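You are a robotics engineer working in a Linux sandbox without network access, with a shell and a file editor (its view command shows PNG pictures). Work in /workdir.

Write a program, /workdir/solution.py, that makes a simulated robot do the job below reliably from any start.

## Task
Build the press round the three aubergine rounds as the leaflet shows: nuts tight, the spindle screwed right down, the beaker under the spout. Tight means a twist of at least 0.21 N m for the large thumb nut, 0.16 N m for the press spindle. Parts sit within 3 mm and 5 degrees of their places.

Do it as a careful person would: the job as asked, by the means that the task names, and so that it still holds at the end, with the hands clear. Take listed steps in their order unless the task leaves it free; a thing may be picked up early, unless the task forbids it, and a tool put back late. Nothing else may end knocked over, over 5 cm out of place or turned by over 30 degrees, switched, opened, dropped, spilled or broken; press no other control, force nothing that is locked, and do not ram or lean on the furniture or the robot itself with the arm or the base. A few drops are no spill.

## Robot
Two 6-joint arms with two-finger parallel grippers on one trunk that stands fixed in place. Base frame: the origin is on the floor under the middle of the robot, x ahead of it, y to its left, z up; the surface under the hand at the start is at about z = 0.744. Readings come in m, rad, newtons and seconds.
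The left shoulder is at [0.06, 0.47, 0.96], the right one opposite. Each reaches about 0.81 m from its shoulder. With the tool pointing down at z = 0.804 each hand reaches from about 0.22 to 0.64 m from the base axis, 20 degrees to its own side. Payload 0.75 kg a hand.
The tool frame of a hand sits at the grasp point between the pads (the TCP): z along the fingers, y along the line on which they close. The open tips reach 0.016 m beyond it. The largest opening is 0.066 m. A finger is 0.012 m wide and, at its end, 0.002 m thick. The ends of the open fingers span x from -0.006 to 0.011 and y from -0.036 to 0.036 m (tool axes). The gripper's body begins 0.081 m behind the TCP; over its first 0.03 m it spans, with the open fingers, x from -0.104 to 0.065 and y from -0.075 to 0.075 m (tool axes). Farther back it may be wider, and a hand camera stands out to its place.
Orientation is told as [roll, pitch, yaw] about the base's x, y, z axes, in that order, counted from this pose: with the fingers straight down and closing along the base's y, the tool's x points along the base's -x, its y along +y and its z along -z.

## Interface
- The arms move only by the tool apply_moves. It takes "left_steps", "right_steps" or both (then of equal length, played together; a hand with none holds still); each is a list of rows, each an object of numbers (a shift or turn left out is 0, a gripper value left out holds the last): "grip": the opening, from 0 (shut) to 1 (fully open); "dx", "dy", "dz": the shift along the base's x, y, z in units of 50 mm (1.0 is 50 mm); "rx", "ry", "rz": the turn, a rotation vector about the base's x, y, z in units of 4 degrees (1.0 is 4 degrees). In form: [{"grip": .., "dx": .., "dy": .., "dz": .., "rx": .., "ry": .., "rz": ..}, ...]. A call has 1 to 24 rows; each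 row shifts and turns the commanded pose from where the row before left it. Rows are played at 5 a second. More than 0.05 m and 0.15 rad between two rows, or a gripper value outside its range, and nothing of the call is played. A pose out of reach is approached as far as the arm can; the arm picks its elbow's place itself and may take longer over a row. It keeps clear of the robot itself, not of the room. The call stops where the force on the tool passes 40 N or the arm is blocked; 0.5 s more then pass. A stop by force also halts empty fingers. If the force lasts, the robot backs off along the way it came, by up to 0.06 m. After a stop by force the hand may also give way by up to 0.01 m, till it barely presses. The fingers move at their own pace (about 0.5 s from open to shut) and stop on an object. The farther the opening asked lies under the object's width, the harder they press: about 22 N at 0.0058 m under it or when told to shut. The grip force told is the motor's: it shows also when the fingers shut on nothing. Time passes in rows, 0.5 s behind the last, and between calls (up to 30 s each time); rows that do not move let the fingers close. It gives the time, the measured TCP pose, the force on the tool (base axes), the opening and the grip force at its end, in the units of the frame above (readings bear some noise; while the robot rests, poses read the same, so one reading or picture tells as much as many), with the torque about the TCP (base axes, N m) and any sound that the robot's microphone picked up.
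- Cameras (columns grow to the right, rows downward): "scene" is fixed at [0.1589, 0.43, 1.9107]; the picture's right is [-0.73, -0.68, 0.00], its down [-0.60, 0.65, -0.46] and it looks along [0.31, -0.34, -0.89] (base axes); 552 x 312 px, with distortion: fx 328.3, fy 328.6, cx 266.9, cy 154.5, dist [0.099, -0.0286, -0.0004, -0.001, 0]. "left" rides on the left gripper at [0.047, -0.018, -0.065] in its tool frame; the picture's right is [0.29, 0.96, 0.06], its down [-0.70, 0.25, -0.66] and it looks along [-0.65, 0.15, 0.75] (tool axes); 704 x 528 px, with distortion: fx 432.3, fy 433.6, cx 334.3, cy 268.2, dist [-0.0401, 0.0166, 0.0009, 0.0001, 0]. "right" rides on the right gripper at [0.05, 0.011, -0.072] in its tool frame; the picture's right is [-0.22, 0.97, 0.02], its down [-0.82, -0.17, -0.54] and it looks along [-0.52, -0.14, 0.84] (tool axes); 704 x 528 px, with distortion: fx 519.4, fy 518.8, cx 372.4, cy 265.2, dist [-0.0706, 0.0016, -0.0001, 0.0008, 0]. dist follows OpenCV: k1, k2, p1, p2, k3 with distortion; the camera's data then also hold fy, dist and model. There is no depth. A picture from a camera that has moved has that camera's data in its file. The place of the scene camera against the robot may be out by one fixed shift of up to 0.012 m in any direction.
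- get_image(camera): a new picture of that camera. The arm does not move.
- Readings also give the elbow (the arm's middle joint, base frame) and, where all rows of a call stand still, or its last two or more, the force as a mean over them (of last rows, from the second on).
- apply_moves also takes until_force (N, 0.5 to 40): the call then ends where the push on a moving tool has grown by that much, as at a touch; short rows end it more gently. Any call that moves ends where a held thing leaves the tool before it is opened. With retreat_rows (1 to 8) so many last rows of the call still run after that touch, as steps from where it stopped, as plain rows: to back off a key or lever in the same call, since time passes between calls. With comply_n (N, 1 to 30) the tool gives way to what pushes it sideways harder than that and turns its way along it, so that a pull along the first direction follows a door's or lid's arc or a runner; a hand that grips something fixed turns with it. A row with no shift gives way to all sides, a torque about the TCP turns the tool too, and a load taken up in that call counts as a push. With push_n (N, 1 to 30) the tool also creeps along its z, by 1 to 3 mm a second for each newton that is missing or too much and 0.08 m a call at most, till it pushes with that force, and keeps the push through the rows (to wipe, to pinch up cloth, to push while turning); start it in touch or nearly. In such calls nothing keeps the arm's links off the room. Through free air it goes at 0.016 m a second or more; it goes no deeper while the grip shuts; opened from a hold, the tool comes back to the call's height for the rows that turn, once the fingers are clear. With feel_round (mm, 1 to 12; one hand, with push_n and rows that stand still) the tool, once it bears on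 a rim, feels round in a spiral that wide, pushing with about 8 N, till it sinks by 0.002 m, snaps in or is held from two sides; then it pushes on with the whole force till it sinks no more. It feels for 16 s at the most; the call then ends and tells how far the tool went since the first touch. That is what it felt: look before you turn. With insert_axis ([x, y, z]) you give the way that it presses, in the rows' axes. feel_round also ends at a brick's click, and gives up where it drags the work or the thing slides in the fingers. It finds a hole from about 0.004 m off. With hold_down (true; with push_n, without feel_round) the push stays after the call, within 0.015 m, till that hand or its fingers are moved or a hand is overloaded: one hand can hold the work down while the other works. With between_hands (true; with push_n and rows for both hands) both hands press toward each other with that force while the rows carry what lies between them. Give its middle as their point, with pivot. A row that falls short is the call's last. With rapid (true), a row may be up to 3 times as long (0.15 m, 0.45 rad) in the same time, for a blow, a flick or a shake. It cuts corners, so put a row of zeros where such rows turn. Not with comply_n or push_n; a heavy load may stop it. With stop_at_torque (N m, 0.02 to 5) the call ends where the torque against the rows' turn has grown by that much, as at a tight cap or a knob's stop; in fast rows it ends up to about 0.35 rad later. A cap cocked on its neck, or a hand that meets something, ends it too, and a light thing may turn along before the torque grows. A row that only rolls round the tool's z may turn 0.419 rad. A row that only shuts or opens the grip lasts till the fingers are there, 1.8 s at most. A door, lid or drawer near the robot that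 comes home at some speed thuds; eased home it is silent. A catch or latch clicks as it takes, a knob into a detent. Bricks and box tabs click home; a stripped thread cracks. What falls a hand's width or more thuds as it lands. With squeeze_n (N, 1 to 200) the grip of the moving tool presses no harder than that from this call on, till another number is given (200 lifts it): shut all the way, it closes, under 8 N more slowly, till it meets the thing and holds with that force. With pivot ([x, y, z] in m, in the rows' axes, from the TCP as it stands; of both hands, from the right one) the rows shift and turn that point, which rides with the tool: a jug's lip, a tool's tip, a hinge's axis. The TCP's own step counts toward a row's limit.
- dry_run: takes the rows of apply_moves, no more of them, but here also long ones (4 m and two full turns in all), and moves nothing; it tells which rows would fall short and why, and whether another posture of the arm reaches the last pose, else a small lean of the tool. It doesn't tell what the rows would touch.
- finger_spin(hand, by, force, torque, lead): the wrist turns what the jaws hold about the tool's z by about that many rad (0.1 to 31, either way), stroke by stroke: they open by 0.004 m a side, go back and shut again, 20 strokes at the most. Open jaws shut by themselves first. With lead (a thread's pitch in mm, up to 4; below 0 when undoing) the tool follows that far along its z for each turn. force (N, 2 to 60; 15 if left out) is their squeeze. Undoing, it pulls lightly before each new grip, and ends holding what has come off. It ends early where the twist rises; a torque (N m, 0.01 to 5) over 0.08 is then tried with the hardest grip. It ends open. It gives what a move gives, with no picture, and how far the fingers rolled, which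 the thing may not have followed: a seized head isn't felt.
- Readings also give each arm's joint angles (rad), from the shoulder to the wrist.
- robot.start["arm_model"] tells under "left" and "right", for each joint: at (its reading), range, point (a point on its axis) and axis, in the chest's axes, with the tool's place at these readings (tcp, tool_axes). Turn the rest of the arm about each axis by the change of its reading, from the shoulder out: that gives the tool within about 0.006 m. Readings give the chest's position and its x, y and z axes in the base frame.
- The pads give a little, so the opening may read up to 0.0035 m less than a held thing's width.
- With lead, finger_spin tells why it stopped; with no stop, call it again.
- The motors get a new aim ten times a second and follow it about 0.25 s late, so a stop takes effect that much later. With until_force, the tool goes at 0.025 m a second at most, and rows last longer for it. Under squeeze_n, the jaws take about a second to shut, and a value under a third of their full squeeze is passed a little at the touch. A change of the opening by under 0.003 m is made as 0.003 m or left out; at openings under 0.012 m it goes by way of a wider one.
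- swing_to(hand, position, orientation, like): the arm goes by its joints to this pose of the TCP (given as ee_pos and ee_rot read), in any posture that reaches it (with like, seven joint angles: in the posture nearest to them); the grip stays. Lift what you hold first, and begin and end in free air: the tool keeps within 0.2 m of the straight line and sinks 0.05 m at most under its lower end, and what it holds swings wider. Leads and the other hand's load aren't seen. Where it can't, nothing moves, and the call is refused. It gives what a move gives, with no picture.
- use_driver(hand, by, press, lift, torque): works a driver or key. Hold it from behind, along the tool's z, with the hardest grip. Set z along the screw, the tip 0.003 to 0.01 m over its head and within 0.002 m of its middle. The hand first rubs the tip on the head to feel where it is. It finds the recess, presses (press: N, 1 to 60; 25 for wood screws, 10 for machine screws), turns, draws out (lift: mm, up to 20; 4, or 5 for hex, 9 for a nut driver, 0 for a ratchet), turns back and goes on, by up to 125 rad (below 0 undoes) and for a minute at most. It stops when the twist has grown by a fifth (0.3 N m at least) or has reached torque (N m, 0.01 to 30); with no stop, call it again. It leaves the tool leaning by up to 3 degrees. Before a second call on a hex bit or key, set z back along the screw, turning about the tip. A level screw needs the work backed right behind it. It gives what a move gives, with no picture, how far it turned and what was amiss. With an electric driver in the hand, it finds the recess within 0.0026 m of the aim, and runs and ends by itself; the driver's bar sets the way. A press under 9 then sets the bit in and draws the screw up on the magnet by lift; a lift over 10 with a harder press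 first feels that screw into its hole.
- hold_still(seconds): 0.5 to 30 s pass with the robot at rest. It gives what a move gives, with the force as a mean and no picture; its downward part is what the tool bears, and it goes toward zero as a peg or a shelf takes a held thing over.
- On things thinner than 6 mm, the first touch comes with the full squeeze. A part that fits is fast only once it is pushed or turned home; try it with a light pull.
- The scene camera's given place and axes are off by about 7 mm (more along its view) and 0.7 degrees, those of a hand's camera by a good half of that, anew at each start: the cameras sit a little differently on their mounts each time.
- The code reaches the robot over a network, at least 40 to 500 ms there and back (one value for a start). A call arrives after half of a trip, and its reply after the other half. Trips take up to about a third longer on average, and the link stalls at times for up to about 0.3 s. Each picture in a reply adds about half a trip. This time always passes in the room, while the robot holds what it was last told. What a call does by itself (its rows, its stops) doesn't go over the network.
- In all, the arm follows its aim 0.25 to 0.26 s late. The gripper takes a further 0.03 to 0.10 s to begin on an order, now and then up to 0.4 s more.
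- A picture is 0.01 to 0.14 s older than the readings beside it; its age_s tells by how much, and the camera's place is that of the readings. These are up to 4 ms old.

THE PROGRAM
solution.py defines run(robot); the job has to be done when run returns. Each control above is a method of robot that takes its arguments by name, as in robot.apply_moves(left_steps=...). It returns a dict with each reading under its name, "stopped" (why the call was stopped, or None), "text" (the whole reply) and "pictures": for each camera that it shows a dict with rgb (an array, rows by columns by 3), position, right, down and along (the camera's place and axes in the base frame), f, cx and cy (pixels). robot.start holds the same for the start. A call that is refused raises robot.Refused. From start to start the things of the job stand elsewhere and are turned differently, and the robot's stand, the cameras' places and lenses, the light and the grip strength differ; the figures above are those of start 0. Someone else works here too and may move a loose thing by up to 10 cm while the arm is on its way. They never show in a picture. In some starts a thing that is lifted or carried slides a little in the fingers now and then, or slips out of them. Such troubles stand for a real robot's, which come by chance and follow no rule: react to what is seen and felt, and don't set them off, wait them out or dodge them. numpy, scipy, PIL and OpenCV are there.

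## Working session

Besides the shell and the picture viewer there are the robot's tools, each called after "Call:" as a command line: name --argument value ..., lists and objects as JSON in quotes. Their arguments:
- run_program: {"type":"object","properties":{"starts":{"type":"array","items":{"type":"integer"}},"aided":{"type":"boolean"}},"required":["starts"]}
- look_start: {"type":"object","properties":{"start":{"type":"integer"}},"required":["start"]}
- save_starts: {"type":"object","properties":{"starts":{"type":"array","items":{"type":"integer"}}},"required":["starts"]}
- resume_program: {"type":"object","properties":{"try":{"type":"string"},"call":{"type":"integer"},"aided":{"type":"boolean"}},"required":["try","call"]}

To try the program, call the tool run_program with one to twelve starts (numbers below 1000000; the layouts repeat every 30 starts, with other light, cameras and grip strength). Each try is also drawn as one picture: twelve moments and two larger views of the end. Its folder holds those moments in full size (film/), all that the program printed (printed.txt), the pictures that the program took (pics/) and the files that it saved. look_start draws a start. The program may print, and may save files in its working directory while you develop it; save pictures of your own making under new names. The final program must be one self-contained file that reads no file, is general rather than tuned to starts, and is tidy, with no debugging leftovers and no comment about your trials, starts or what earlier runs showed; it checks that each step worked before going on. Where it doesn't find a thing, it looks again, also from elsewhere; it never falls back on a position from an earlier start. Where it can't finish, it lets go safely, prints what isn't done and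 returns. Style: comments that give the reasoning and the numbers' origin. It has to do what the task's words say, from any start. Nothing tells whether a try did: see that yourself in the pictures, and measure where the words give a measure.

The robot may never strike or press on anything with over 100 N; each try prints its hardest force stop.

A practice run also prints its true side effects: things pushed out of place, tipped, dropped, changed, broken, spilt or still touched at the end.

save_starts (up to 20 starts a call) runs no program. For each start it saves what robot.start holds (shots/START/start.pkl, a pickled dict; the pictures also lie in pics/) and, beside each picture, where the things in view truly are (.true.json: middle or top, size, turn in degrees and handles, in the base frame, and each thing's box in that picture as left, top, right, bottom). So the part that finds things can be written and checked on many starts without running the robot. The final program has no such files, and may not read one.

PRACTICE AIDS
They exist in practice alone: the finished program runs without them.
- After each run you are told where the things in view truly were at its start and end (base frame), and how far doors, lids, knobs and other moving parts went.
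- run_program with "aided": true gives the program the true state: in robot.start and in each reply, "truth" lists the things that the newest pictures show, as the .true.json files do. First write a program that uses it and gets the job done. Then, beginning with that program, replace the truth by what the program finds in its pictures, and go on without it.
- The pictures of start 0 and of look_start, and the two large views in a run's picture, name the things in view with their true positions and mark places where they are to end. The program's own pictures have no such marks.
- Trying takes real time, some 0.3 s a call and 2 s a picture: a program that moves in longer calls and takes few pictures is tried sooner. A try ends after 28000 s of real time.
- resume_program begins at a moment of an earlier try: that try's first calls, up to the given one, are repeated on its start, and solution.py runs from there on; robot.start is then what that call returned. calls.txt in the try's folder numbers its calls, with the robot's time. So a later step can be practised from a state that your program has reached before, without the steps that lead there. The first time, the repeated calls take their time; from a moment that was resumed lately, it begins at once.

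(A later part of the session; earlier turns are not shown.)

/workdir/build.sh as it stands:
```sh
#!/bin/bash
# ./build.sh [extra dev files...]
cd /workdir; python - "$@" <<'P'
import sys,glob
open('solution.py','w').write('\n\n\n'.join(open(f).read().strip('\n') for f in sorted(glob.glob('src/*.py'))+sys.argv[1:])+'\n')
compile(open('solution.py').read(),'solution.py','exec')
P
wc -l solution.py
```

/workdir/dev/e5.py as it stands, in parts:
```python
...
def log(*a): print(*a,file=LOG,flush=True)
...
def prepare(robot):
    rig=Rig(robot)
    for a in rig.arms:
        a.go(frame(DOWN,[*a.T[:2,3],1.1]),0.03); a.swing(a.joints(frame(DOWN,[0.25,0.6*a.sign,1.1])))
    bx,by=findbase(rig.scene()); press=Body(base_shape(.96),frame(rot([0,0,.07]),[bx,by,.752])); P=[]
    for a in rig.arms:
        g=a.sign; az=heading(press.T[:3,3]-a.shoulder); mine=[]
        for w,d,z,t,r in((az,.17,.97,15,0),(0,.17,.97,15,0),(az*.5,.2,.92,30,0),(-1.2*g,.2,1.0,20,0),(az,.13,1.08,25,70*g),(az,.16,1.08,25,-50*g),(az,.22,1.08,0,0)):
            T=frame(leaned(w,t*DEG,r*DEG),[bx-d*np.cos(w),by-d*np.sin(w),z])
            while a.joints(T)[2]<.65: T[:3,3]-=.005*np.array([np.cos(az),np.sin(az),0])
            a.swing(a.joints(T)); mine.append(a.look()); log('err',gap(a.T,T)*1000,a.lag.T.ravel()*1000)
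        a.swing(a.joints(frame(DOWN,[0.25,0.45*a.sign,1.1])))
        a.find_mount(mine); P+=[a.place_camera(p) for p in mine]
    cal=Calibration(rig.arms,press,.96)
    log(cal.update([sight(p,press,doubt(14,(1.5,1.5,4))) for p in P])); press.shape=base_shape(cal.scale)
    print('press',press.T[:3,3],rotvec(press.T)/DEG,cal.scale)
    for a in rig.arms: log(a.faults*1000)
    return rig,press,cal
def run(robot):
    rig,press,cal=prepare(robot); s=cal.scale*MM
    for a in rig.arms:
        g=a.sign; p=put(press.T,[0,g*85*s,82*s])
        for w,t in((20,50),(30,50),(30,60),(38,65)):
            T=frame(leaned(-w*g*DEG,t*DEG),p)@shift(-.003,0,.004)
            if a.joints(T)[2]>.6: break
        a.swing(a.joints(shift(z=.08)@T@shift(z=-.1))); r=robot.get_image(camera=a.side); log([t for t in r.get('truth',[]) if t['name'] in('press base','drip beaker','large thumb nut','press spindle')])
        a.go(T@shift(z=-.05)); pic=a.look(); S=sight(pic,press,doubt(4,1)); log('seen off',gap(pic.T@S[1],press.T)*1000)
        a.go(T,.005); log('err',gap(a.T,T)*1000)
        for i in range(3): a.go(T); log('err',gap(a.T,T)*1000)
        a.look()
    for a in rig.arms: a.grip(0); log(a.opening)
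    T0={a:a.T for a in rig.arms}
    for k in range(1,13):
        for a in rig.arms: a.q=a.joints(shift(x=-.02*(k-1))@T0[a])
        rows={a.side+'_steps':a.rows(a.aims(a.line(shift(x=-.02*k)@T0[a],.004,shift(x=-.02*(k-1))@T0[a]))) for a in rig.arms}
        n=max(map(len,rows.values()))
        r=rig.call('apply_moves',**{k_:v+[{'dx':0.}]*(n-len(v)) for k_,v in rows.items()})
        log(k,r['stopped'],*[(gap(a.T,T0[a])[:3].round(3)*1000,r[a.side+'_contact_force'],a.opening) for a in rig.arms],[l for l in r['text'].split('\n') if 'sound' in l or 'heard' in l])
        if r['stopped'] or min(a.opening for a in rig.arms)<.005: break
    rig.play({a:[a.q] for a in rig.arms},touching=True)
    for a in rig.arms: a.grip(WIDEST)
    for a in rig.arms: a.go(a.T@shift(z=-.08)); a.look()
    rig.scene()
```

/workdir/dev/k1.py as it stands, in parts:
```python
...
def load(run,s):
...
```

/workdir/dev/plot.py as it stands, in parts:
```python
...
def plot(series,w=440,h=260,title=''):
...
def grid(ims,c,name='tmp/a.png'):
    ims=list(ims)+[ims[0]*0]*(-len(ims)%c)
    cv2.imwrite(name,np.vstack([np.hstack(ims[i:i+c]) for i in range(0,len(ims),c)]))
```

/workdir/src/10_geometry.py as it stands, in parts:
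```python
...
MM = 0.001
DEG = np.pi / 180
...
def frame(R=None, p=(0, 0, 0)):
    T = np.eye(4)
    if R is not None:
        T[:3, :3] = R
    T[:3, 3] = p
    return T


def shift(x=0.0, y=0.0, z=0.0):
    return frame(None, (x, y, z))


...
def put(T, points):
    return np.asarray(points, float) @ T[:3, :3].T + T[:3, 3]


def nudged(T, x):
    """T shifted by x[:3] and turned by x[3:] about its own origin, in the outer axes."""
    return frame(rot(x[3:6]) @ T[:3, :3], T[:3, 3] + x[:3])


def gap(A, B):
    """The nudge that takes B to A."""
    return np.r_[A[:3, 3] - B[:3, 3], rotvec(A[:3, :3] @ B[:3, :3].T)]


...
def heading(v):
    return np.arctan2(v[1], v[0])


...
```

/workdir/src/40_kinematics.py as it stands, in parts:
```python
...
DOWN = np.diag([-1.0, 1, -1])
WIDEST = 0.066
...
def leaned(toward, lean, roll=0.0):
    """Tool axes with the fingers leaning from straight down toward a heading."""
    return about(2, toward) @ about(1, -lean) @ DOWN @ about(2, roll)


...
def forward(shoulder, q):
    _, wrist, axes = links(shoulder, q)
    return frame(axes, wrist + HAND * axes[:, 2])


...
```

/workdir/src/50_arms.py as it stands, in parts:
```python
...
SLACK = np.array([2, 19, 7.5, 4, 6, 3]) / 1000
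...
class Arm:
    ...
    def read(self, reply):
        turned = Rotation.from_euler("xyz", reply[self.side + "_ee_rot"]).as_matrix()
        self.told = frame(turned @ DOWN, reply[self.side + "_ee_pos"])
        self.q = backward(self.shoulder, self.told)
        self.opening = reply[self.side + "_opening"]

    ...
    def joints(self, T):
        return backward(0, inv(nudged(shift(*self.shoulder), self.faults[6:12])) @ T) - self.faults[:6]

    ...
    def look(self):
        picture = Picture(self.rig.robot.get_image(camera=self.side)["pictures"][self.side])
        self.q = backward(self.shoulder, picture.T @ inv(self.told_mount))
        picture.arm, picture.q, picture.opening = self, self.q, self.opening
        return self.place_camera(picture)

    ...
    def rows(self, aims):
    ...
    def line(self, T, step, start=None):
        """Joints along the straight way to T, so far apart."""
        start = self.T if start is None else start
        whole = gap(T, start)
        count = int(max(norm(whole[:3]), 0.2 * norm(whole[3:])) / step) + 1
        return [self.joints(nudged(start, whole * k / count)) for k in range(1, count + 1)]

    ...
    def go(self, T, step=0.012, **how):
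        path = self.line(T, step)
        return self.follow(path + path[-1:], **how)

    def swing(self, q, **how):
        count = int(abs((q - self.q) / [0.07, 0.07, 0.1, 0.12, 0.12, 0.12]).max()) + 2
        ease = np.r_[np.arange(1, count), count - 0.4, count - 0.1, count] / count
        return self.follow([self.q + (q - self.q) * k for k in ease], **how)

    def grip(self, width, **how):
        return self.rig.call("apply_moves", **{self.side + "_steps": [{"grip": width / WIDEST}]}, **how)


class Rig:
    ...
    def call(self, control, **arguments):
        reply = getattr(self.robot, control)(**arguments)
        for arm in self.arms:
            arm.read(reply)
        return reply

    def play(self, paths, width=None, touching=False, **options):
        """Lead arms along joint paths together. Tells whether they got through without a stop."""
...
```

```bash
cd /workdir; cat runs/011_start0/log.txt | grep -v agree | sed 's/array//g' | tail -n +10; tail -22 runs/011_start2/log.txt | sed 's/array//g'
```

```text
err [-3.184  1.187 -4.807  0.717 13.806  3.211] [  1.318  -6.465 -12.691 -12.667   7.742  16.179  -0.249  16.328  15.34    5.949   9.664  -2.085]
err [ 0.608  1.168  3.238 -0.203 27.302 -7.54 ] [  3.746 -19.081  16.712 -18.623 -24.665   3.665  -0.563  11.919   5.105   2.746  -1.192  -0.468]
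err [  4.609  -0.235  -0.421 -10.857   3.806  -4.726] [  6.798 -41.124  54.491 -16.37  -48.905   4.993   1.505   9.239   0.512   1.339  -4.135  -0.625]
err [ -1.134   0.738  -3.497   1.98  -18.344   3.795] [  0.98  -31.385  28.372  -6.232 -22.555   4.065   0.75    5.483  -9.553   3.772 -14.214  -1.056]
err [-0.713  0.858  2.068 24.579 -7.555 -8.793] [  2.778 -17.314  10.677 -16.93   -1.923  -3.501   0.001  11.285  -2.258   2.419  -5.722   2.195]
[0.956 0.966 0.733 0.423 1.201 1.263 0.736 0.781 1.373 0.71  0.571 0.807 0.6   0.672]
[  9.81    0.417  -0.197 -14.395   8.518 -29.472  -0.001   0.549  -0.006   0.448  -1.674   1.57   -0.33    0.13    0.023  -2.93   -1.182  -0.189]
[-12.882  -2.017  -1.967  60.013 -11.332   5.051  -0.014  -0.594  -0.01    3.645   1.035  -2.061  -0.372  -0.194   0.147   1.844  -0.343   0.032]
[]
seen off [ 0.546  0.902  0.27   1.58  -2.807  3.097]
err [ 1.531 -0.427  2.631 -5.527 -2.968  5.014]
err [  0.682   0.357   1.987 -25.692   1.364  17.479]
err [ 0.927  0.375  2.944 -0.447 -7.39   5.716]
err [ 1.006  0.371  2.72  -2.351 -2.055  6.075]
[]
seen off [ 0.407 -0.058 -0.006  0.406 -2.1    2.759]
err [-1.813  0.553  0.133  4.668 -0.689  5.158]
err [ 0.098  1.548 -0.274  0.571 -5.017  8.369]
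err [ -0.758  -0.156  -0.944  16.266  10.51  -11.03 ]
err [  2.298  -0.596   0.732 -21.989 -15.958   9.88 ]
0.0359
0.0373
1 None (([-21.,  -0.,   2.]), [15.1, -10.7, -1.8], 0.0343) (([-19.,  -0.,  -0.]), [16.7, 17.9, -1.8], 0.037) []
2 None (([-41.,  -1.,   3.]), [15.1, -10.4, 1.3], 0.0329) (([-39.,  -0.,  -1.]), [16.4, 16.7, -3.9], 0.0366) []
3 stopped in row 5 (left hand): the held thing left the tool; the commanded pose is now the measured one (([-57.,   8.,  -3.]), [-0.3, -2.2, -1.4], 0.0145) (([-53.,  -4.,  -1.]), [-2.3, -3.9, 0.6], 0.0363) []
agree (np.float64(0.590336069138729), np.float64(882.5300362294682))
[ 0.504  0.806 89.469  1.005  0.754  0.86   0.779  1.064  0.643  0.997  0.924  1.078  0.685  0.507]
[-31.205  -3.598  -2.48   79.036 -23.755  -2.973  -0.251  -0.71   -0.109   1.606   3.178  -4.993  -0.309  -0.205   0.178   0.599  -1.02   -0.019]
[-17.916   5.231   0.823  38.887  28.11   38.888   0.275   0.658   0.126  -4.557 -10.625  -2.866  -0.155   0.176   0.126   5.109   2.519   0.249]
[]
agree (np.float64(0.6382448035238917), np.float64(497.06863598165324))
seen off [ 0.579 -0.468  0.368 -2.109 -1.234 -0.725]
err [ -2.028  -2.527   3.227   0.305  -8.009 -16.495]
err [-0.643 -1.482  3.021  1.797 -2.136 -4.14 ]
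err [ -1.091  -0.848   1.662 -28.554   1.321  20.038]
err [ 0.215 -0.971  2.155 -4.967 -3.889  4.724]
[]
agree (np.float64(0.6030791514965664), np.float64(454.0386841362741))
seen off [ 0.392  0.015 -0.049 -0.018 -0.152 -5.126]
err [ -1.416   5.409   1.046  11.949 -10.428  35.264]
err [-1.173  1.935  0.443  4.612  1.3    1.25 ]
err [-1.267  2.036  0.343  5.739  1.79   0.778]
err [-1.123  2.11   0.363  4.333 -1.202  2.581]
0.0405
0.0407
1 None (([-17.,   0.,   2.]), [17.6, -12.4, -3.6], 0.0395) (([-17.,  -0.,   0.]), [17.1, 22.0, -3.4], 0.0405) []
2 stopped in row 6 (left hand): the held thing left the tool; the commanded pose is now the measured one (([-34.,  10.,  -1.]), [0.9, 0.0, 0.5], 0.0155) (([-35.,  -3.,  -0.]), [-2.8, -5.4, 0.1], 0.0402) []
```

View /workdir/runs/011_start0/film.png

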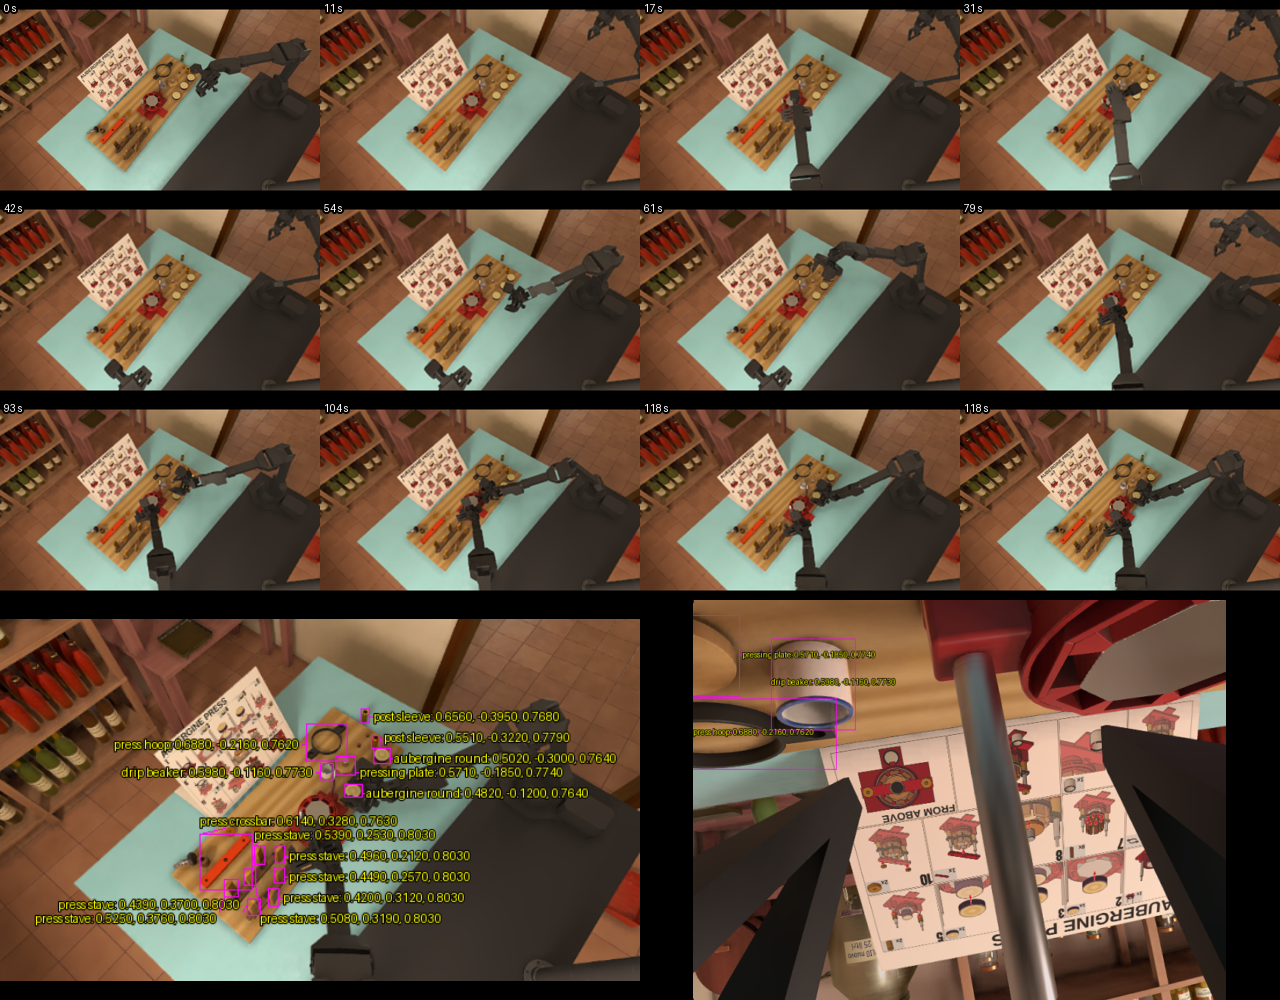

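```bash
cd /workdir
python - <<'E'
s=open('dev/e5.py').read()
s=s[:s.index('def run(robot)')]
s=s.replace('''        a.go(frame(DOWN,[*a.T[:2,3],1.1]),0.03); a.swing(a.joints(frame(DOWN,[0.25,0.6*a.sign,1.1])))''','''        a.go(frame(DOWN,[*a.T[:2,3],1.1]),0.03); r=rig.call('swing_to',hand=a.side,position=[0.25,0.6*a.sign,1.1],orientation=[0,0,0]); log(r['text'][:300])
        a.aim=a.joints(frame(DOWN,[0.25,0.6*a.sign,1.1])); a.lag=np.c_[np.zeros(6),SLACK]
        log(robot.dry_run(**{a.side+'_steps':[{'dx':20}]})['text'][:600])''')
s+='''
REC=[]
_l=Arm.learn_lag
def ll(s,t): REC.append((s.side,s.aim.copy(),s.q.copy(),s.way.copy(),t)); _l(s,t)
Arm.learn_lag=ll
def run(robot):
    rig,press,cal=prepare(robot); s=cal.scale*MM; rng=np.random.default_rng(1)
    for a in rig.arms:
      for p,t in(([.33,.08*a.sign,.9],10),([.6,.45*a.sign,.98],35)):
        T=frame(leaned(heading(p-a.shoulder),t*DEG,0),p); a.swing(a.joints(T)); log('swing',gap(a.T,T)*1000)
        for k in range(9):
            T=nudged(T,rng.normal(size=6)*np.r_[[.002]*3,[.01]*3]*(k%3==0)); a.go(T); e=gap(a.T,T)*1000; q=a.q
            if k%3==0: rig.call('hold_still',seconds=1)
            log('err',e.round(1),((a.q-a.joints(T))*1000).round(1),((a.q-q)*1000).round(1))
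      a.swing(a.joints(frame(DOWN,[0.25,0.45*a.sign,1.1])))
    pickle.dump(REC,open('rec.pkl','wb'))
    for a in rig.arms:
        g=a.sign; p=put(press.T,[0,g*85*s,130*s])
        for w,t in((30,50),(30,60),(38,70)):
            T=frame(leaned(-w*g*DEG,t*DEG),p)@shift(-.003,0,-.005)
            if a.joints(T)[2]>.65: break
        a.swing(a.joints(shift(z=.03)@T@shift(z=-.07)))
        a.go(T,.005); log('err',gap(a.T,T)*1000)
        a.go(T); log('err',gap(a.T,T)*1000)
    def weigh():
        T0={a:a.T for a in rig.arms}
        for z in(.015,.025,.035,.025,.015,0):
            rig.play({a:a.line(shift(z=z)@T0[a],.003) for a in rig.arms},touching=True); r=rig.call('hold_still',seconds=1)
            log(z,*[((gap(a.T,T0[a])[:3]*1000).round(1).tolist(),r[a.side+'_contact_force'],a.opening) for a in rig.arms])
            if z==.035: rig.left.look()
    weigh()
    for a in rig.arms: a.grip(0); log(a.opening)
    weigh()
    for a in rig.arms: a.grip(WIDEST)
    for a in rig.arms: a.go(a.T@shift(z=-.08))
'''
open('dev/e6.py','w').write(s)
E
./build.sh dev/e6.py
```

```text
803 solution.py
```

Call:
run_program --starts '[2]' --aided true

```text
start 2: the program ran to its end; ended at 241 s after 129 calls; force stops 0; side effects: none; picture: runs/012_start2/film.png
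truly, at the start (base frame, m): aubergine round middle [0.47, -0.13, 0.751], turned -98.0 degrees; aubergine round middle [0.494, -0.204, 0.751], turned -85.0 degrees; aubergine round middle [0.501, -0.293, 0.751], turned -85.0 degrees; post sleeve middle [0.661, -0.341, 0.767], turned -102.0 degrees; post sleeve middle [0.56, -0.355, 0.767], turned -15.0 degrees; press hoop middle [0.701, -0.196, 0.749], turned 88.0 degrees; press stave middle [0.457, 0.239, 0.792], turned -86.0 degrees; press stave middle [0.452, 0.299, 0.792], turned 95.0 degrees; press stave middle [0.473, 0.348, 0.792], turned 82.0 degrees; press stave middle [0.443, 0.419, 0.792], turned -85.0 degrees; press stave middle [0.525, 0.245, 0.792], turned 95.0 degrees; press stave middle [0.493, 0.311, 0.792], turned -100.0 degrees; press stave middle [0.515, 0.364, 0.792], turned 95.0 degrees; press stave middle [0.511, 0.424, 0.792], turned 95.0 degrees; pressing plate middle [0.584, -0.204, 0.762], turned -66.0 degrees; press crossbar middle [0.586, 0.335, 0.75], turned 108.0 degrees
truly, at the end (base frame, m): aubergine round middle [0.47, -0.13, 0.751], turned -98.0 degrees; aubergine round middle [0.501, -0.293, 0.751], turned -85.0 degrees; post sleeve middle [0.661, -0.341, 0.767], turned -102.0 degrees; post sleeve middle [0.559, -0.355, 0.767], turned -15.0 degrees; press hoop middle [0.701, -0.196, 0.749], turned 88.0 degrees; press stave middle [0.452, 0.299, 0.792], turned 95.0 degrees; press stave middle [0.473, 0.348, 0.792], turned 82.0 degrees; press stave middle [0.443, 0.419, 0.792], turned -85.0 degrees; press stave middle [0.493, 0.311, 0.792], turned -100.0 degrees; press stave middle [0.515, 0.364, 0.792], turned 95.0 degrees; press stave middle [0.511, 0.424, 0.792],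 turned 95.0 degrees; pressing plate middle [0.584, -0.204, 0.762], turned -66.0 degrees; press crossbar middle [0.586, 0.335, 0.75], turned 108.0 degrees; drip beaker middle [0.537, -0.077, 0.761], turned 173.0 degrees; large thumb nut middle [0.681, 0.124, 0.75], turned -126.0 degrees; large thumb nut middle [0.682, 0.312, 0.75], turned -140.0 degrees
press [0.562 0.065 0.745] [0.037 0.049 3.909] 0.9990235410926533
```

```bash
cd /workdir; grep -v agree runs/012_start2/log.txt
```

```text
clock: 4.3
left_ee_pos: [0.2527, 0.6, 1.0967]
left_ee_rot: [-0.016, 0.014, -0.002]
left_contact_force: [7.9, 4.0, 7.1]
left_torque: [-0.3, 0.26, 0.03]
left_opening: 0.0659
left_grip_force: 0.0
left_joint angles: [-0.597, -0.398, 0.0, 1.847, 0.003, 1.714, -0.599]
left_elbow: [0.009, 0.4361, 1.2599]
r
left hand would fall short: row 1 (row 1: the arm is stretched; short by 0.704 m and 0.0 rad; no clear posture reaches the last pose from here)
clock: 8.8
left_ee_pos: [0.2525, 0.6001, 1.0966]
left_ee_rot: [-0.016, 0.014, 0.0]
left_contact_force: [7.3, 3.9, 6.3]
left_torque: [-0.23, 0.3, 0.03]
left_opening: 0.0659
left_grip_force: 0.0
left_joint angles: [-0.599, -0.398, 0.0, 1.847, 0.003, 1.714, -0.599]
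left_elbow: [0.0092, 0.4349, 1.26]
ri
right hand would fall short: row 1 (row 1: the arm is stretched; short by 0.703 m and 0.0 rad; no clear posture reaches the last pose from here)
err [  0.7     2.228 -14.231  20.316  24.054   6.227] [ -2.767 -22.079  -3.975  -2.681  -1.907   4.043   2.397  16.197   8.004   3.597   6.35    2.408]
err [-1.871 -0.137 -1.139  1.489  6.668 -7.292] [ -2.507 -21.218  -8.842   2.123  -1.532  -1.783   2.364  16.307   8.624   4.21    6.466   3.151]
err [-0.167 -2.06   0.845 -2.111 -1.606 -4.367] [ -0.853 -22.02   -6.185   1.361  -1.894  -2.569   3.204  16.82   10.048   4.115   6.622   2.751]
err [-0.42  -0.481  0.895 -0.812  0.29   1.68 ] [  0.247 -20.861  -5.635   0.484  -2.749   1.833   3.346  17.189   9.88    4.517   6.372   3.32 ]
err [-0.729 -0.383 -1.225  4.055 -0.94  -3.699] [  1.463 -21.068  -7.684  -1.608  -2.388   2.11    2.395  17.166  10.115   2.934   6.413   3.35 ]
err [-0.383 -0.887 -0.51  -6.174  2.41  -2.494] [  0.693 -20.903  -9.537   4.016   0.677  -0.157   2.249  17.106   9.45    1.871   5.324   4.304]
err [ 0.838 -0.685  1.5   -0.025 -5.336  2.469] [  1.782 -23.875  -1.221   1.015  -2.551   2.132   1.865  15.9     6.083   0.814   4.02    5.264]
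err [ -1.177   1.177 -16.517 -21.322  25.263   0.105] [ -0.621 -26.624   0.882  -2.15   -3.885  -1.656   1.921  15.62    7.388   3.652   6.696   2.79 ]
err [-0.204 -1.428 -0.44  -7.772 -2.825  2.013] [ -1.717 -23.177  -7.731   2.342  -2.577  -0.678   1.782  16.06    8.487   2.303   7.097   2.915]
err [ 0.489  0.351 -1.367 -0.133  3.114 -0.542] [ -1.059 -25.743  -6.049   0.263  -1.46   -0.516   1.446  17.698   9.386   2.564   6.613   2.832]
err [-0.873 -1.956  0.533 -6.346  0.15   2.294] [ -0.998 -22.773  -9.088   3.154  -4.027   0.95    1.438  18.648  10.321   3.728   5.858   2.643]
err [ 0.51  -1.719 -0.413  0.408  2.713 -3.742] [  1.261 -17.662 -20.209   0.653   2.256   0.51    2.877  19.269  11.67    5.196   6.619   2.695]
err [-0.169  1.451 -1.    -3.157 -3.671  1.844] [ -1.84  -21.202 -16.834   5.736   2.415  -0.745   2.475  20.616  12.945   4.537   6.559   2.146]
err [0.509 0.577 0.78  6.181 6.252 3.269] [  0.687 -25.701  -7.542  -0.994  -0.986   0.964   1.433  18.788   9.177   1.784   5.183   1.43 ]
[ 0.685  0.856 16.455  0.83   0.87   0.808  0.536  1.023  0.471  0.953  0.904  0.949  0.733  0.579]
[-31.036  -3.969  -0.891  79.02  -25.438  -2.998  -0.254  -0.787  -0.042   1.306   3.549  -4.966  -0.297  -0.184   0.156   0.541  -1.318  -0.019]
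[-17.788   5.285  -0.28   38.454  28.799  38.509   0.278   0.742   0.059  -4.627 -10.078  -2.846  -0.214   0.079   0.104   4.945   2.177   0.246]
swing [-0.179  3.372 -5.895 17.931 10.023 -1.272]
err [ 0.5  1.3 -8.9 14.4  4.  -2. ] [ 0.6 18.2  2.7  5.4 -4.9  0.4] [ 0.1  0.6  0.3 -0.   1.1  0. ]
err [-1.   0.  -2.7  6.3  2.7 -0.1] [-2.4  5.5  0.1  2.2  1.1 -3.3] [0. 0. 0. 0. 0. 0.]
err [ 1.1 -0.5  0.9 -4.7  0.2 -3. ] [ 2.8 -0.  -2.7 -4.7 -0.9  7.8] [0. 0. 0. 0. 0. 0.]
err [ 0.7 -0.6  1.  -5.3 -3.7  4.8] [ 0.2 -1.  -1.3  0.9 -2.2 -5.2] [ 0.   1.1 -2.   0.1  2.9 -0.3]
err [ 0.3 -0.2  0.8 -0.8 -2.9  2.4] [-0.8 -1.4 -0.4  2.9 -0.6 -4.4] [0. 0. 0. 0. 0. 0.]
err [-0.1  0.4 -0.2  1.8 -1.   0.4] [-0.5 -0.5  1.4  2.3 -0.2 -1.9] [0. 0. 0. 0. 0. 0.]
err [ 0.6  0.6 -1.5  2.3  4.  -0.9] [ 2.   4.  -1.5 -0.6  1.6  2.8] [-0.9 -0.  -0.1  2.5  0.  -2.3]
err [ 0.   0.2 -1.5  2.8  1.   1.4] [-0.2  3.   0.2  1.3 -0.4 -2.1] [0. 0. 0. 0. 0. 0.]
err [-0.9 -0.4  1.1 -2.8  2.5 -4.2] [-0.2 -2.3  0.1 -5.2  1.5  6.1] [0. 0. 0. 0. 0. 0.]
swing [-0.977  1.041  1.38   0.735  2.606  3.77 ]
err [-0.6 -0.4  0.5 -3.   0.3 -1.1] [ 0.5 -2.2  1.6 -5.6  0.7  4. ] [ 0.   0.1  0.2 -0.  -0.3  0. ]
err [ 0.1 -1.1 -1.   0.9  2.  -0.5] [-2.7  2.1 -0.5  3.2  0.5 -3.9] [0. 0. 0. 0. 0. 0.]
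err [ 0.1  0.9 -0.4 -2.3 -2.9  2.8] [ 2.1 -0.8  3.8 -2.3 -6.  -0. ] [0. 0. 0. 0. 0. 0.]
err [ 1.6 -0.  -0.2 -1.9 -7.4  5.3] [ -0.8   2.1   0.5   3.7 -10.2  -8.8] [0. 0. 0. 0. 0. 0.]
err [-0.3  0.5 -0.9  4.2  2.  -0.9] [-0.3  0.8  1.1  5.   0.3 -1.1] [0. 0. 0. 0. 0. 0.]
err [-0.7 -0.3 -0.   1.7  2.  -0.4] [-1.3 -1.4  1.4  3.1  2.1 -2.2] [0. 0. 0. 0. 0. 0.]
err [-1.6 -0.2 -2.3 -0.7  6.   0.5] [ 0.2 -0.3  6.6 -0.8 -0.3 -0.1] [ 0.5  0.2  0.4 -0.5 -0.5  0.8]
err [-0.1  0.1 -0.7 -1.3  6.1  0.5] [ 0.6  2.8 -4.2 -1.6  7.5  0.3] [0. 0. 0. 0. 0. 0.]
err [ 1.  -0.   1.  -0.7 -2.   0.6] [ 0.   1.3 -4.6 -0.3  1.2 -0.6] [0. 0. 0. 0. 0. 0.]
swing [-0.557 -0.684 -7.323 -5.7    5.702 -1.523]
err [-2.9  0.8 -1.7 -8.5  6.7  0.2] [ 6.2  5.1 -3.4 -0.6  9.   6.4] [0. 0. 0. 0. 0. 0.]
err [ -0.9  -2.7  -5.  -11.    6.   -0.6] [-1.2  5.4  8.  -1.6 -0.9 -0.1] [0. 0. 0. 0. 0. 0.]
err [-0.9  0.8 -2.2 -4.7  4.7  5.1] [ 1.9  7.  -3.9  2.   3.6 -4.1] [0. 0. 0. 0. 0. 0.]
err [-0.6 -0.3 -1.7  0.3  3.1 -3.4] [ 0.4  1.1  4.3  2.4 -3.9  2.8] [ 0.4 -0.3  0.5 -0.1 -0.2  0.4]
err [-0.8 -0.3 -1.5 -2.9  1.6  0.1] [ 1.4  1.8  2.4 -0.7 -0.8  1.6] [0. 0. 0. 0. 0. 0.]
err [ 0.5  0.4 -0.3  1.5 -0.9  0.1] [-0.3  1.3 -0.9  0.2 -2.2 -0.5] [0. 0. 0. 0. 0. 0.]
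err [-0.5  0.7  0.3 -2.2  1.4  0.7] [ 0.9  1.8 -4.5 -0.7  5.3  2.5] [-0.9 -0.1  0.1 -0.3 -0.   1.2]
err [ 0.2  0.4  0.4 -2.2  1.4 -1.3] [ 0.3  2.2 -5.4 -0.5  5.8  1.8] [0. 0. 0. 0. 0. 0.]
err [ 0.2  0.4  0.4 -2.2  1.4 -1.3] [ 0.3  2.2 -5.4 -0.5  5.8  1.8] [0. 0. 0. 0. 0. 0.]
swing [ 0.325 -0.724 -0.369  3.54   4.346 -1.956]
err [ 0.7 -2.1 -0.6 -4.6 -7.5 -4.1] [ -1.9  -0.4   5.7  -8.1 -12.7   5.2] [0. 0. 0. 0. 0. 0.]
err [-1.3  2.5 -1.2 -2.   6.8  5.5] [ 5.1  0.   1.4 -2.   5.4  0.4] [0. 0. 0. 0. 0. 0.]
err [ 1.3  1.4  2.5  5.5 -4.9  9.8] [ -1.4  -0.   -6.5  16.7   1.8 -19.1] [0. 0. 0. 0. 0. 0.]
err [-0.5  0.5  3.8  4.5 -6.8 -5.8] [ 1.1 -8.   1.6 -0.3 -0.8  8.4] [0. 0. 0. 0. 0. 0.]
err [-1.5  0.2  0.3 -0.9  2.6  3. ] [ 0.1 -3.8  3.7  1.2  2.9 -3.8] [0. 0. 0. 0. 0. 0.]
err [  0.1  -2.4  -0.8 -10.9  -1.8  -6.5] [  0.3  -0.1   3.3 -19.7  -5.2  14.6] [0. 0. 0. 0. 0. 0.]
err [-0.5  2.  -2.4  0.7  3.3 -1.2] [ 5.   2.2  3.9 -4.1 -3.3  8.5] [ 0.2  0.  -0.  -0.2 -0.   0.4]
err [-0.8  0.6 -1.   0.8  3.1 -1. ] [ 1.3 -0.3  2.7 -0.9  0.5  3.1] [0. 0. 0. 0. 0. 0.]
err [ 1.6 -0.4  2.9 -1.5 -9.1 -0.4] [-0.2 -1.3 -4.4 -1.9 -3.4  0.5] [0. 0. 0. 0. 0. 0.]
err [-0.105  1.729 -2.822  9.09   5.937 -1.452]
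err [ 0.239  0.72  -2.087 -1.981  4.784  2.43 ]
err [-1.183  1.743 -1.562  0.23  -6.165  5.204]
err [ 0.516  0.167  0.461 -0.754  6.365 -1.384]
0.015 ([-1.2, 1.4, 7.3], [1.1, 2.2, -7.7], 0.0659) ([-0.3, -0.4, 1.4], [-2.1, -2.2, -7.3], 0.0659)
0.025 ([-0.9, 2.0, 17.6], [2.9, -3.1, -5.4], 0.0659) ([-0.6, -0.2, 9.9], [-2.0, -2.7, -8.3], 0.0659)
0.035 ([0.9, 3.2, 30.3], [3.5, -1.1, -5.5], 0.0659) ([0.3, 1.0, 23.6], [6.2, 5.7, -6.7], 0.0659)
0.025 ([0.3, 2.0, 26.2], [1.3, -2.9, 4.6], 0.0659) ([-0.5, -1.6, 17.5], [12.4, 13.0, -2.4], 0.0659)
0.015 ([0.3, 0.9, 15.8], [1.6, -2.6, 5.4], 0.0659) ([-0.4, -1.6, 13.3], [-1.0, 1.3, 4.6], 0.0659)
0 ([-0.9, -0.0, 0.8], [-0.6, -2.3, 2.9], 0.0659) ([1.2, -1.6, -1.8], [3.6, 4.5, 4.8], 0.0659)
0.0155
0.0157
0.015 ([-1.7, 0.1, 0.5], [7.5, -4.5, -12.6], 0.0155) ([-1.5, 0.1, 0.4], [-3.6, -3.8, -10.9], 0.0157)
0.025 ([-4.3, 0.7, 0.8], [7.0, -4.9, -17.8], 0.0155) ([-3.6, 0.3, 0.7], [-3.6, -2.8, -13.1], 0.0157)
0.035 ([-6.4, 0.9, 0.8], [15.6, -13.3, -21.3], 0.0155) ([-5.5, 0.9, 0.9], [3.3, 3.9, -15.6], 0.0158)
0.025 ([-6.5, 0.8, 0.9], [0.4, -1.1, -14.9], 0.0155) ([-5.6, 0.9, 0.7], [9.8, 13.5, -10.7], 0.0158)
0.015 ([-5.4, 1.2, 0.9], [1.2, -2.3, -11.3], 0.0155) ([-5.2, 1.6, 0.9], [11.0, 15.5, -3.2], 0.0158)
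0 ([-0.6, 1.6, 0.4], [-12.9, 9.3, 9.9], 0.0155) ([-2.6, 1.5, 0.1], [-5.3, -1.1, 6.9], 0.0157)
```

```bash
cd /workdir; cat dev/e4.py | head -40; cat dev/plot.py; python - <<'E'
import pickle,numpy as np
np.set_printoptions(precision=1,suppress=True,linewidth=200)
R=pickle.load(open('/workdir/runs/012_start2/rec.pkl','rb'))
for h,aim,q,way,t in R[-12:]: print(h,way.astype(int),(aim-q)*1000,(aim-R[-2][2])*1000,(q-R[-2][2])*1000)
print(R[-2][2].round(2).tolist())
E
```

```text
def fk(h,q):
    sg=1 if h=='right' else -1
    az=sg*q[0]; e1=np.pi/2-KINK-q[1]; e2=e1-(q[2]-KINK)
    F=Rz(az)@Ry(-e2); R=F@Rx(sg*q[3])@Ry(q[4])@Rx(sg*q[5])@M
    return np.array([0.06,-0.47*sg,0.96])+Rz(az)@Ry(-e1)@[L1,0,0]+F@[L2,0,0]+L3*R[:,2],R
def run(robot):
    x=X(robot); H=(('left',1),('right',-1))
    for h,g in H:
        x.go(h,[0.25,0.3*g,1.1],lean(0,0),quiet=True)
    if robot.start['left_ee_pos'][1]>0.5:
      x.go('right',[0.27,-0.16,1.1],lean(90,45),quiet=True)
      for az in(0,-45,-90,-135,-180):
        x.go('left',[0.27,0.12,1.0],lean(az,0),quiet=True); x.pic('right')
      x.go('left',[0.27,0.12,1.0],lean(-90,0),grip=0,quiet=True); x.pic('right')
      x.go('left',[0.27,0.12,1.0],lean(0,0),grip=1,quiet=True)
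      x.go('left',[0.27,0.12,1.0],lean(90,0),quiet=True); x.pic('right')
      x.go('left',[0.27,0.12,1.0],lean(0,0),quiet=True)
      x.go('left',[0.27,0.02,1.08],lean(-90,90),quiet=True); x.pic('right')
      x.go('right',[0.25,-0.3,1.1],lean(0,0),quiet=True)
    D=[]
    x.go('left',[0.42,0.17,1.0],lean(-30,30),quiet=True); x.go('right',[0.62,-0.25,0.95],lean(0,30),quiet=True)
    q={h:ik(h,*x.cmd[h]) for h,g in H}
    def step(dq,n=1,wait=0):
        rows={h+'_steps':[] for h,g in H}
        for h,g in H:
          for i in range(n):
            q[h]=q[h]+dq/n; p,R=fk(h,q[h]); p0,R0_=x.cmd[h]; x.cmd[h]=(p,R)
            rows[h+'_steps'].append(dict(zip(['dx','dy','dz','rx','ry','rz'],map(float,np.r_[(p-p0)/0.05,np.degrees(Rot.from_matrix(R@R0_.T).as_rotvec())/4]))))
          rows[h+'_steps']+=[dict(dx=0)]*wait
        r=robot.apply_moves(**rows)
        D.append(dict(cmd={h:q[h].copy() for h,g in H},r={k:v for k,v in r.items() if k!='pictures'}))
    z=np.zeros(6)
    for i in range(4): step(z)
    step(z,wait=20)
    one=np.array([1,1,-1,1,-1,1.])
    for sg,n in((1,12),(-1,20),(1,16)):
        for i in range(n): step(one*sg*0.006)
    for i in range(3): step(z)
    for a,n in((-.1,2),(.1,2),(-.1,5),(.1,5),(-.1,20),(.1,20)):
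        step(one*a*0.8,n); step(z)
import numpy as np, cv2
def plot(series,w=440,h=260,title=''):
    im=np.full((h,w,3),255,np.uint8); cols=[(0,0,0),(0,0,220),(220,0,0),(0,150,0),(200,0,200),(0,160,220),(120,120,0)]
    S=[(np.arange(len(s)),np.array(s)) if np.ndim(s)==1 else (np.array(s[0]),np.array(s[1])) for s in series]
    x0=min(s[0].min() for s in S);x1=max(s[0].max() for s in S);y0=min(s[1].min() for s in S);y1=max(s[1].max() for s in S)
    f=lambda x,y:np.c_[45+(x-x0)/(x1-x0+1e-12)*(w-55),h-15-(y-y0)/(y1-y0+1e-12)*(h-35)].astype(np.int32)
    for v in np.linspace(y0,y1,5):
        p=f(np.array([x0,x1]),np.array([v,v])); cv2.line(im,tuple(p[0]),tuple(p[1]),(220,220,220)); cv2.putText(im,'%.3g'%v,(0,p[0][1]+3),0,0.35,(0,0,0))
    for (x,y),c in zip(S,cols):
        p=f(x,y); cv2.polylines(im,[p],False,c,1,cv2.LINE_AA)
        for q in p: cv2.circle(im,tuple(q),1,c,-1)
    cv2.putText(im,title+'  x %.3g..%.3g'%(x0,x1),(50,12),0,0.4,(0,0,0)); return im
def grid(ims,c,name='tmp/a.png'):
    ims=list(ims)+[ims[0]*0]*(-len(ims)%c)
    cv2.imwrite(name,np.vstack([np.hstack(ims[i:i+c]) for i in range(0,len(ims),c)]))
right [-1 -1  1  1 -1 -1] [ -2.5 -38.    2.5   2.   -6.5  -2.4] [946.6  54.   48.6 -81.7 275.   43.6] [949.1  92.   46.1 -83.7 281.5  46. ]
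right [-1 -1 -1 -1 -1  1] [  0.3 -39.8 -10.   -8.1  -9.4   8. ] [ 21.3 -42.2  15.9 -88.5 -38.1  55.6] [ 21.   -2.4  25.9 -80.4 -28.7  47.6]
right [-1 -1 -1  1  1 -1] [  2.1 -39.4 -15.7   5.7   4.9  -4.5] [ 21.7 -42.4   4.1 -75.3  -9.2  41.7] [ 19.5  -3.   19.8 -81.  -14.1  46.3]
right [ 1 -1 -1  1  1 -1] [  2.  -39.6 -14.9   7.6  -0.7  -4.8] [ 28.5 -42.2   0.6 -67.4   3.3  36.6] [ 26.5  -2.6  15.5 -75.    4.   41.4]
right [-1 -1 -1  1 -1 -1] [  2.7 -39.5  -7.8  -9.9 -12.1  14.4] [ 22.7 -42.2  -0.1 -66.1 -11.7  36.4] [ 20.   -2.6   7.6 -56.3   0.4  22. ]
right [-1  1 -1  1  1  1] [  1.1  -5.5 -12.4  -2.2   1.7   6.7] [ 16.1  -7.7  -5.2 -41.7   8.   49.6] [ 15.   -2.2   7.2 -39.5   6.3  42.9]
right [-1  1 -1  1  1 -1] [  1.5  -1.8 -15.3  -3.5  -1.5   7.5] [ 15.5   0.1  -6.  -41.5   8.5  38.3] [ 13.9   1.9   9.3 -38.   10.   30.8]
right [-1  1 -1 -1 -1  1] [  1.2  -3.3 -16.8   5.4  -7.3  -4.6] [ 15.4   2.4  -7.9 -53.5  -5.4  44.5] [ 14.2   5.7   8.9 -58.9   1.9  49.1]
right [-1 -1 -1  1  1 -1] [ -3.4 -40.7 -19.2   6.2   5.   -7.4] [  1.6 -37.2 -10.9   4.2   5.1   0.2] [ 5.   3.5  8.3 -2.   0.1  7.6]
right [-1 -1 -1  1  1 -1] [ -3.1 -40.  -20.6   5.9   3.5  -8.1] [ -1.6 -38.9 -13.5   6.9   7.4  -5.5] [1.5 1.1 7.1 1.  3.9 2.6]
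right [-1 -1 -1  1 -1 -1] [ -2.3 -38.8 -14.9   7.4  -4.2  -7.2] [ -2.3 -38.8 -14.9   7.4  -4.2  -7.2] [0. 0. 0. 0. 0. 0.]
right [ 1 -1  1 -1  1  1] [  8.  -13.8  -2.6  -0.7   1.4   9.9] [  79.7 -866.2  372.9  -86.6 1056.7  145.5] [  71.7 -852.4  375.5  -85.9 1055.3  135.6]
[0.03, 0.29, 1.56, 0.06, 0.67, -0.1]
```

```bash
cd /workdir; cat > dev/e7.py <<'E'
import pickle
def run(robot):
    rig=Rig(robot); D=[]
    for a in rig.arms:
        a.go(frame(DOWN,[*a.T[:2,3],1.1]),0.03); r=rig.call('swing_to',hand=a.side,position=[0.25,0.4*a.sign,1.1],orientation=[0,0,0])
        a.aim=a.joints(frame(DOWN,[0.25,0.4*a.sign,1.1])); a.lag=np.c_[np.zeros(6),SLACK]
    rig.left.swing(rig.left.joints(frame(leaned(-.9,.5),[.36,.08,.95]))); rig.right.swing(rig.right.joints(frame(leaned(.3,.5),[.66,-.3,.95])))
    def step(tag,dq,n=1,wait=0,**k):
        r=rig.call('apply_moves',**{a.side+'_steps':a.rows([a.aim+np.array(dq)*(i+1)/n/1000 for i in range(n)])+[{'dx':0.}]*wait for a in rig.arms},**k)
        D.append((tag,[a.aim.copy() for a in rig.arms],[a.q.copy() for a in rig.arms],r['stopped'],[r[a.side+'_contact_force'] for a in rig.arms]))
    one=np.array([1,1,-1,1,-1,1.])
    step('pre',one*50,10)
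    for i in range(4): step('zero',one*0)
    for i in range(12): step('tiny',one*.005)
    for i in range(12): step('0.2',one*.2)
    for i in range(16): step('1x1',one)
    for i in range(12): step('1x5',one,5)
    for i in range(12): step('j0',[2,0,0,0,0,0])
    step('pre',-one*70,10)
    for i in range(12): step('4x1',-one*4)
    for i in range(10): step('4x8',-one*4,8)
    for i in range(10): step('4x1w',-one*4,1,4)
    step('pre',one*70,10)
    for i in range(10): step('until',one*2,until_force=35)
    for i in range(10): step('rapid',one*2,rapid=True)
    pickle.dump(D,open('steps.pkl','wb'))
E
./build.sh dev/e7.py
```

```text
757 solution.py
```

Call:
run_program --starts '[2]' --aided true

```text
start 2: the program ran to its end; ended at 168 s after 129 calls; force stops 0; side effects: none; picture: runs/013_start2/film.png
truly, at the start (base frame, m): aubergine round middle [0.47, -0.13, 0.751], turned -98.0 degrees; aubergine round middle [0.494, -0.204, 0.751], turned -85.0 degrees; aubergine round middle [0.501, -0.293, 0.751], turned -85.0 degrees; post sleeve middle [0.661, -0.341, 0.767], turned -102.0 degrees; post sleeve middle [0.56, -0.355, 0.767], turned -15.0 degrees; press hoop middle [0.701, -0.196, 0.749], turned 88.0 degrees; press stave middle [0.457, 0.239, 0.792], turned -86.0 degrees; press stave middle [0.452, 0.299, 0.792], turned 95.0 degrees; press stave middle [0.473, 0.348, 0.792], turned 82.0 degrees; press stave middle [0.443, 0.419, 0.792], turned -85.0 degrees; press stave middle [0.525, 0.245, 0.792], turned 95.0 degrees; press stave middle [0.493, 0.311, 0.792], turned -100.0 degrees; press stave middle [0.515, 0.364, 0.792], turned 95.0 degrees; press stave middle [0.511, 0.424, 0.792], turned 95.0 degrees; pressing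 plate middle [0.584, -0.204, 0.762], turned -66.0 degrees; press crossbar middle [0.586, 0.335, 0.75], turned 108.0 degrees
truly, at the end (base frame, m): aubergine round middle [0.47, -0.13, 0.751], turned -98.0 degrees; aubergine round middle [0.494, -0.204, 0.751], turned -85.0 degrees; aubergine round middle [0.501, -0.293, 0.751], turned -85.0 degrees; post sleeve middle [0.661, -0.341, 0.767], turned -102.0 degrees; post sleeve middle [0.56, -0.355, 0.767], turned -15.0 degrees; press hoop middle [0.701, -0.196, 0.749], turned 88.0 degrees; press stave middle [0.457, 0.239, 0.792], turned -86.0 degrees; press stave middle [0.452, 0.299, 0.792], turned 95.0 degrees; press stave middle [0.473, 0.348, 0.792], turned 82.0 degrees; press stave middle [0.443, 0.419, 0.792], turned -85.0 degrees; press stave middle [0.525, 0.245, 0.792], turned 95.0 degrees; press stave middle [0.493, 0.311, 0.792], turned -100.0 degrees; press stave middle [0.515, 0.364, 0.792], turned 95.0 degrees; press stave middle [0.511, 0.424, 0.792], turned 95.0 degrees; pressing plate middle [0.584, -0.204, 0.762], turned -66.0 degrees; press crossbar middle [0.586, 0.335, 0.75], turned 108.0 degrees
```

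```bash
cd /workdir; cat > dev/s1.py <<'E'
exec(open('dev/d.py').read()); exec(open('dev/plot.py').read())
D=pickle.load(open(sys.argv[1],'rb'))
A=np.array([d[1] for d in D]);Q=np.array([d[2] for d in D]); tags=np.array([d[0] for d in D])
for t in dict.fromkeys(tags):
    k=tags==t; print(t,np.flatnonzero(k)[0],(np.std(A[k]-Q[k],0)*1000).round(1).ravel(),(np.std([[gap(forward(0,a),forward(0,q)) for a,q in zip(aa,qq)] for aa,qq in zip(A[k],Q[k])],0)*1000).round(1).ravel())
grid([plot([(A-Q)[:,0,j]*1000,(A-Q)[:,1,j]*1000],800,230,f'lag j{j}') for j in range(6)],2)
E
python dev/s1.py runs/013_start2/steps.pkl
```

```text
pre 0 [ 4.8 19.6 13.6  3.2  2.1  6.1  4.4 17.3  9.2  2.6 14.7  7.2] [ 4.5  1.5  4.7  5.   1.   5.7  0.9  2.7  9.8  1.3 11.2  2.7]
zero 1 [0. 0. 0. 0. 0. 0. 0. 0. 0. 0. 0. 0.] [0. 0. 0. 0. 0. 0. 0. 0. 0. 0. 0. 0.]
tiny 5 [0. 0. 0. 0. 0. 0. 0. 0. 0. 0. 0. 0.] [0. 0. 0. 0. 0. 0. 0. 0. 0. 0. 0. 0.]
0.2 17 [0.5 1.5 1.6 0.5 1.3 1.1 0.5 0.7 1.1 3.4 0.9 0.8] [0.3 0.3 0.3 1.  1.  1.  0.1 0.5 0.2 3.  1.1 0.6]
1x1 29 [1.2 0.8 1.5 3.9 2.2 3.  1.2 1.5 3.6 3.1 1.5 2.2] [0.4 0.4 0.4 1.7 2.4 0.9 0.7 0.5 1.  2.3 2.6 0.7]
1x5 45 [1.8 2.8 3.7 4.4 1.6 4.7 1.  2.  3.8 2.1 3.4 2.1] [1.2 0.3 0.6 1.2 2.7 1.  0.5 0.6 0.7 1.9 2.7 1.1]
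j0 57 [1.2 1.2 1.5 1.8 2.4 2.6 1.2 2.9 5.6 2.7 3.8 3.4] [0.3 0.7 0.3 1.3 1.3 1.7 0.7 0.5 0.6 1.5 2.3 1.9]
4x1 70 [1.5 1.6 2.7 3.1 4.3 4.7 0.8 2.3 4.6 2.9 3.9 3.2] [0.4 0.5 0.6 2.3 3.1 2.4 0.7 0.7 1.  3.  3.3 2. ]
4x8 82 [1.1 1.  1.6 2.1 3.2 2.1 1.9 2.  6.3 2.1 7.6 3.5] [0.6 0.5 0.4 1.9 2.7 1.2 0.4 1.  1.2 2.1 3.3 2.3]
4x1w 92 [1.2 1.2 2.7 4.2 2.7 3.4 1.  1.6 2.  2.2 3.4 1.8] [0.5 0.4 0.7 2.4 2.9 1.1 0.6 0.4 0.7 2.5 3.4 1.2]
until 103 [1.7 0.7 1.7 4.2 1.8 4.  1.  1.7 3.  2.8 1.8 1.4] [0.6 0.5 0.6 1.6 3.2 1.3 0.5 0.4 0.5 2.4 1.8 0.6]
rapid 113 [1.1 1.2 1.8 3.2 6.2 3.  1.  2.3 4.2 2.2 4.9 1.9] [0.5 0.8 0.6 4.7 3.7 1.  0.6 0.4 0.4 1.7 3.7 1.2]
```

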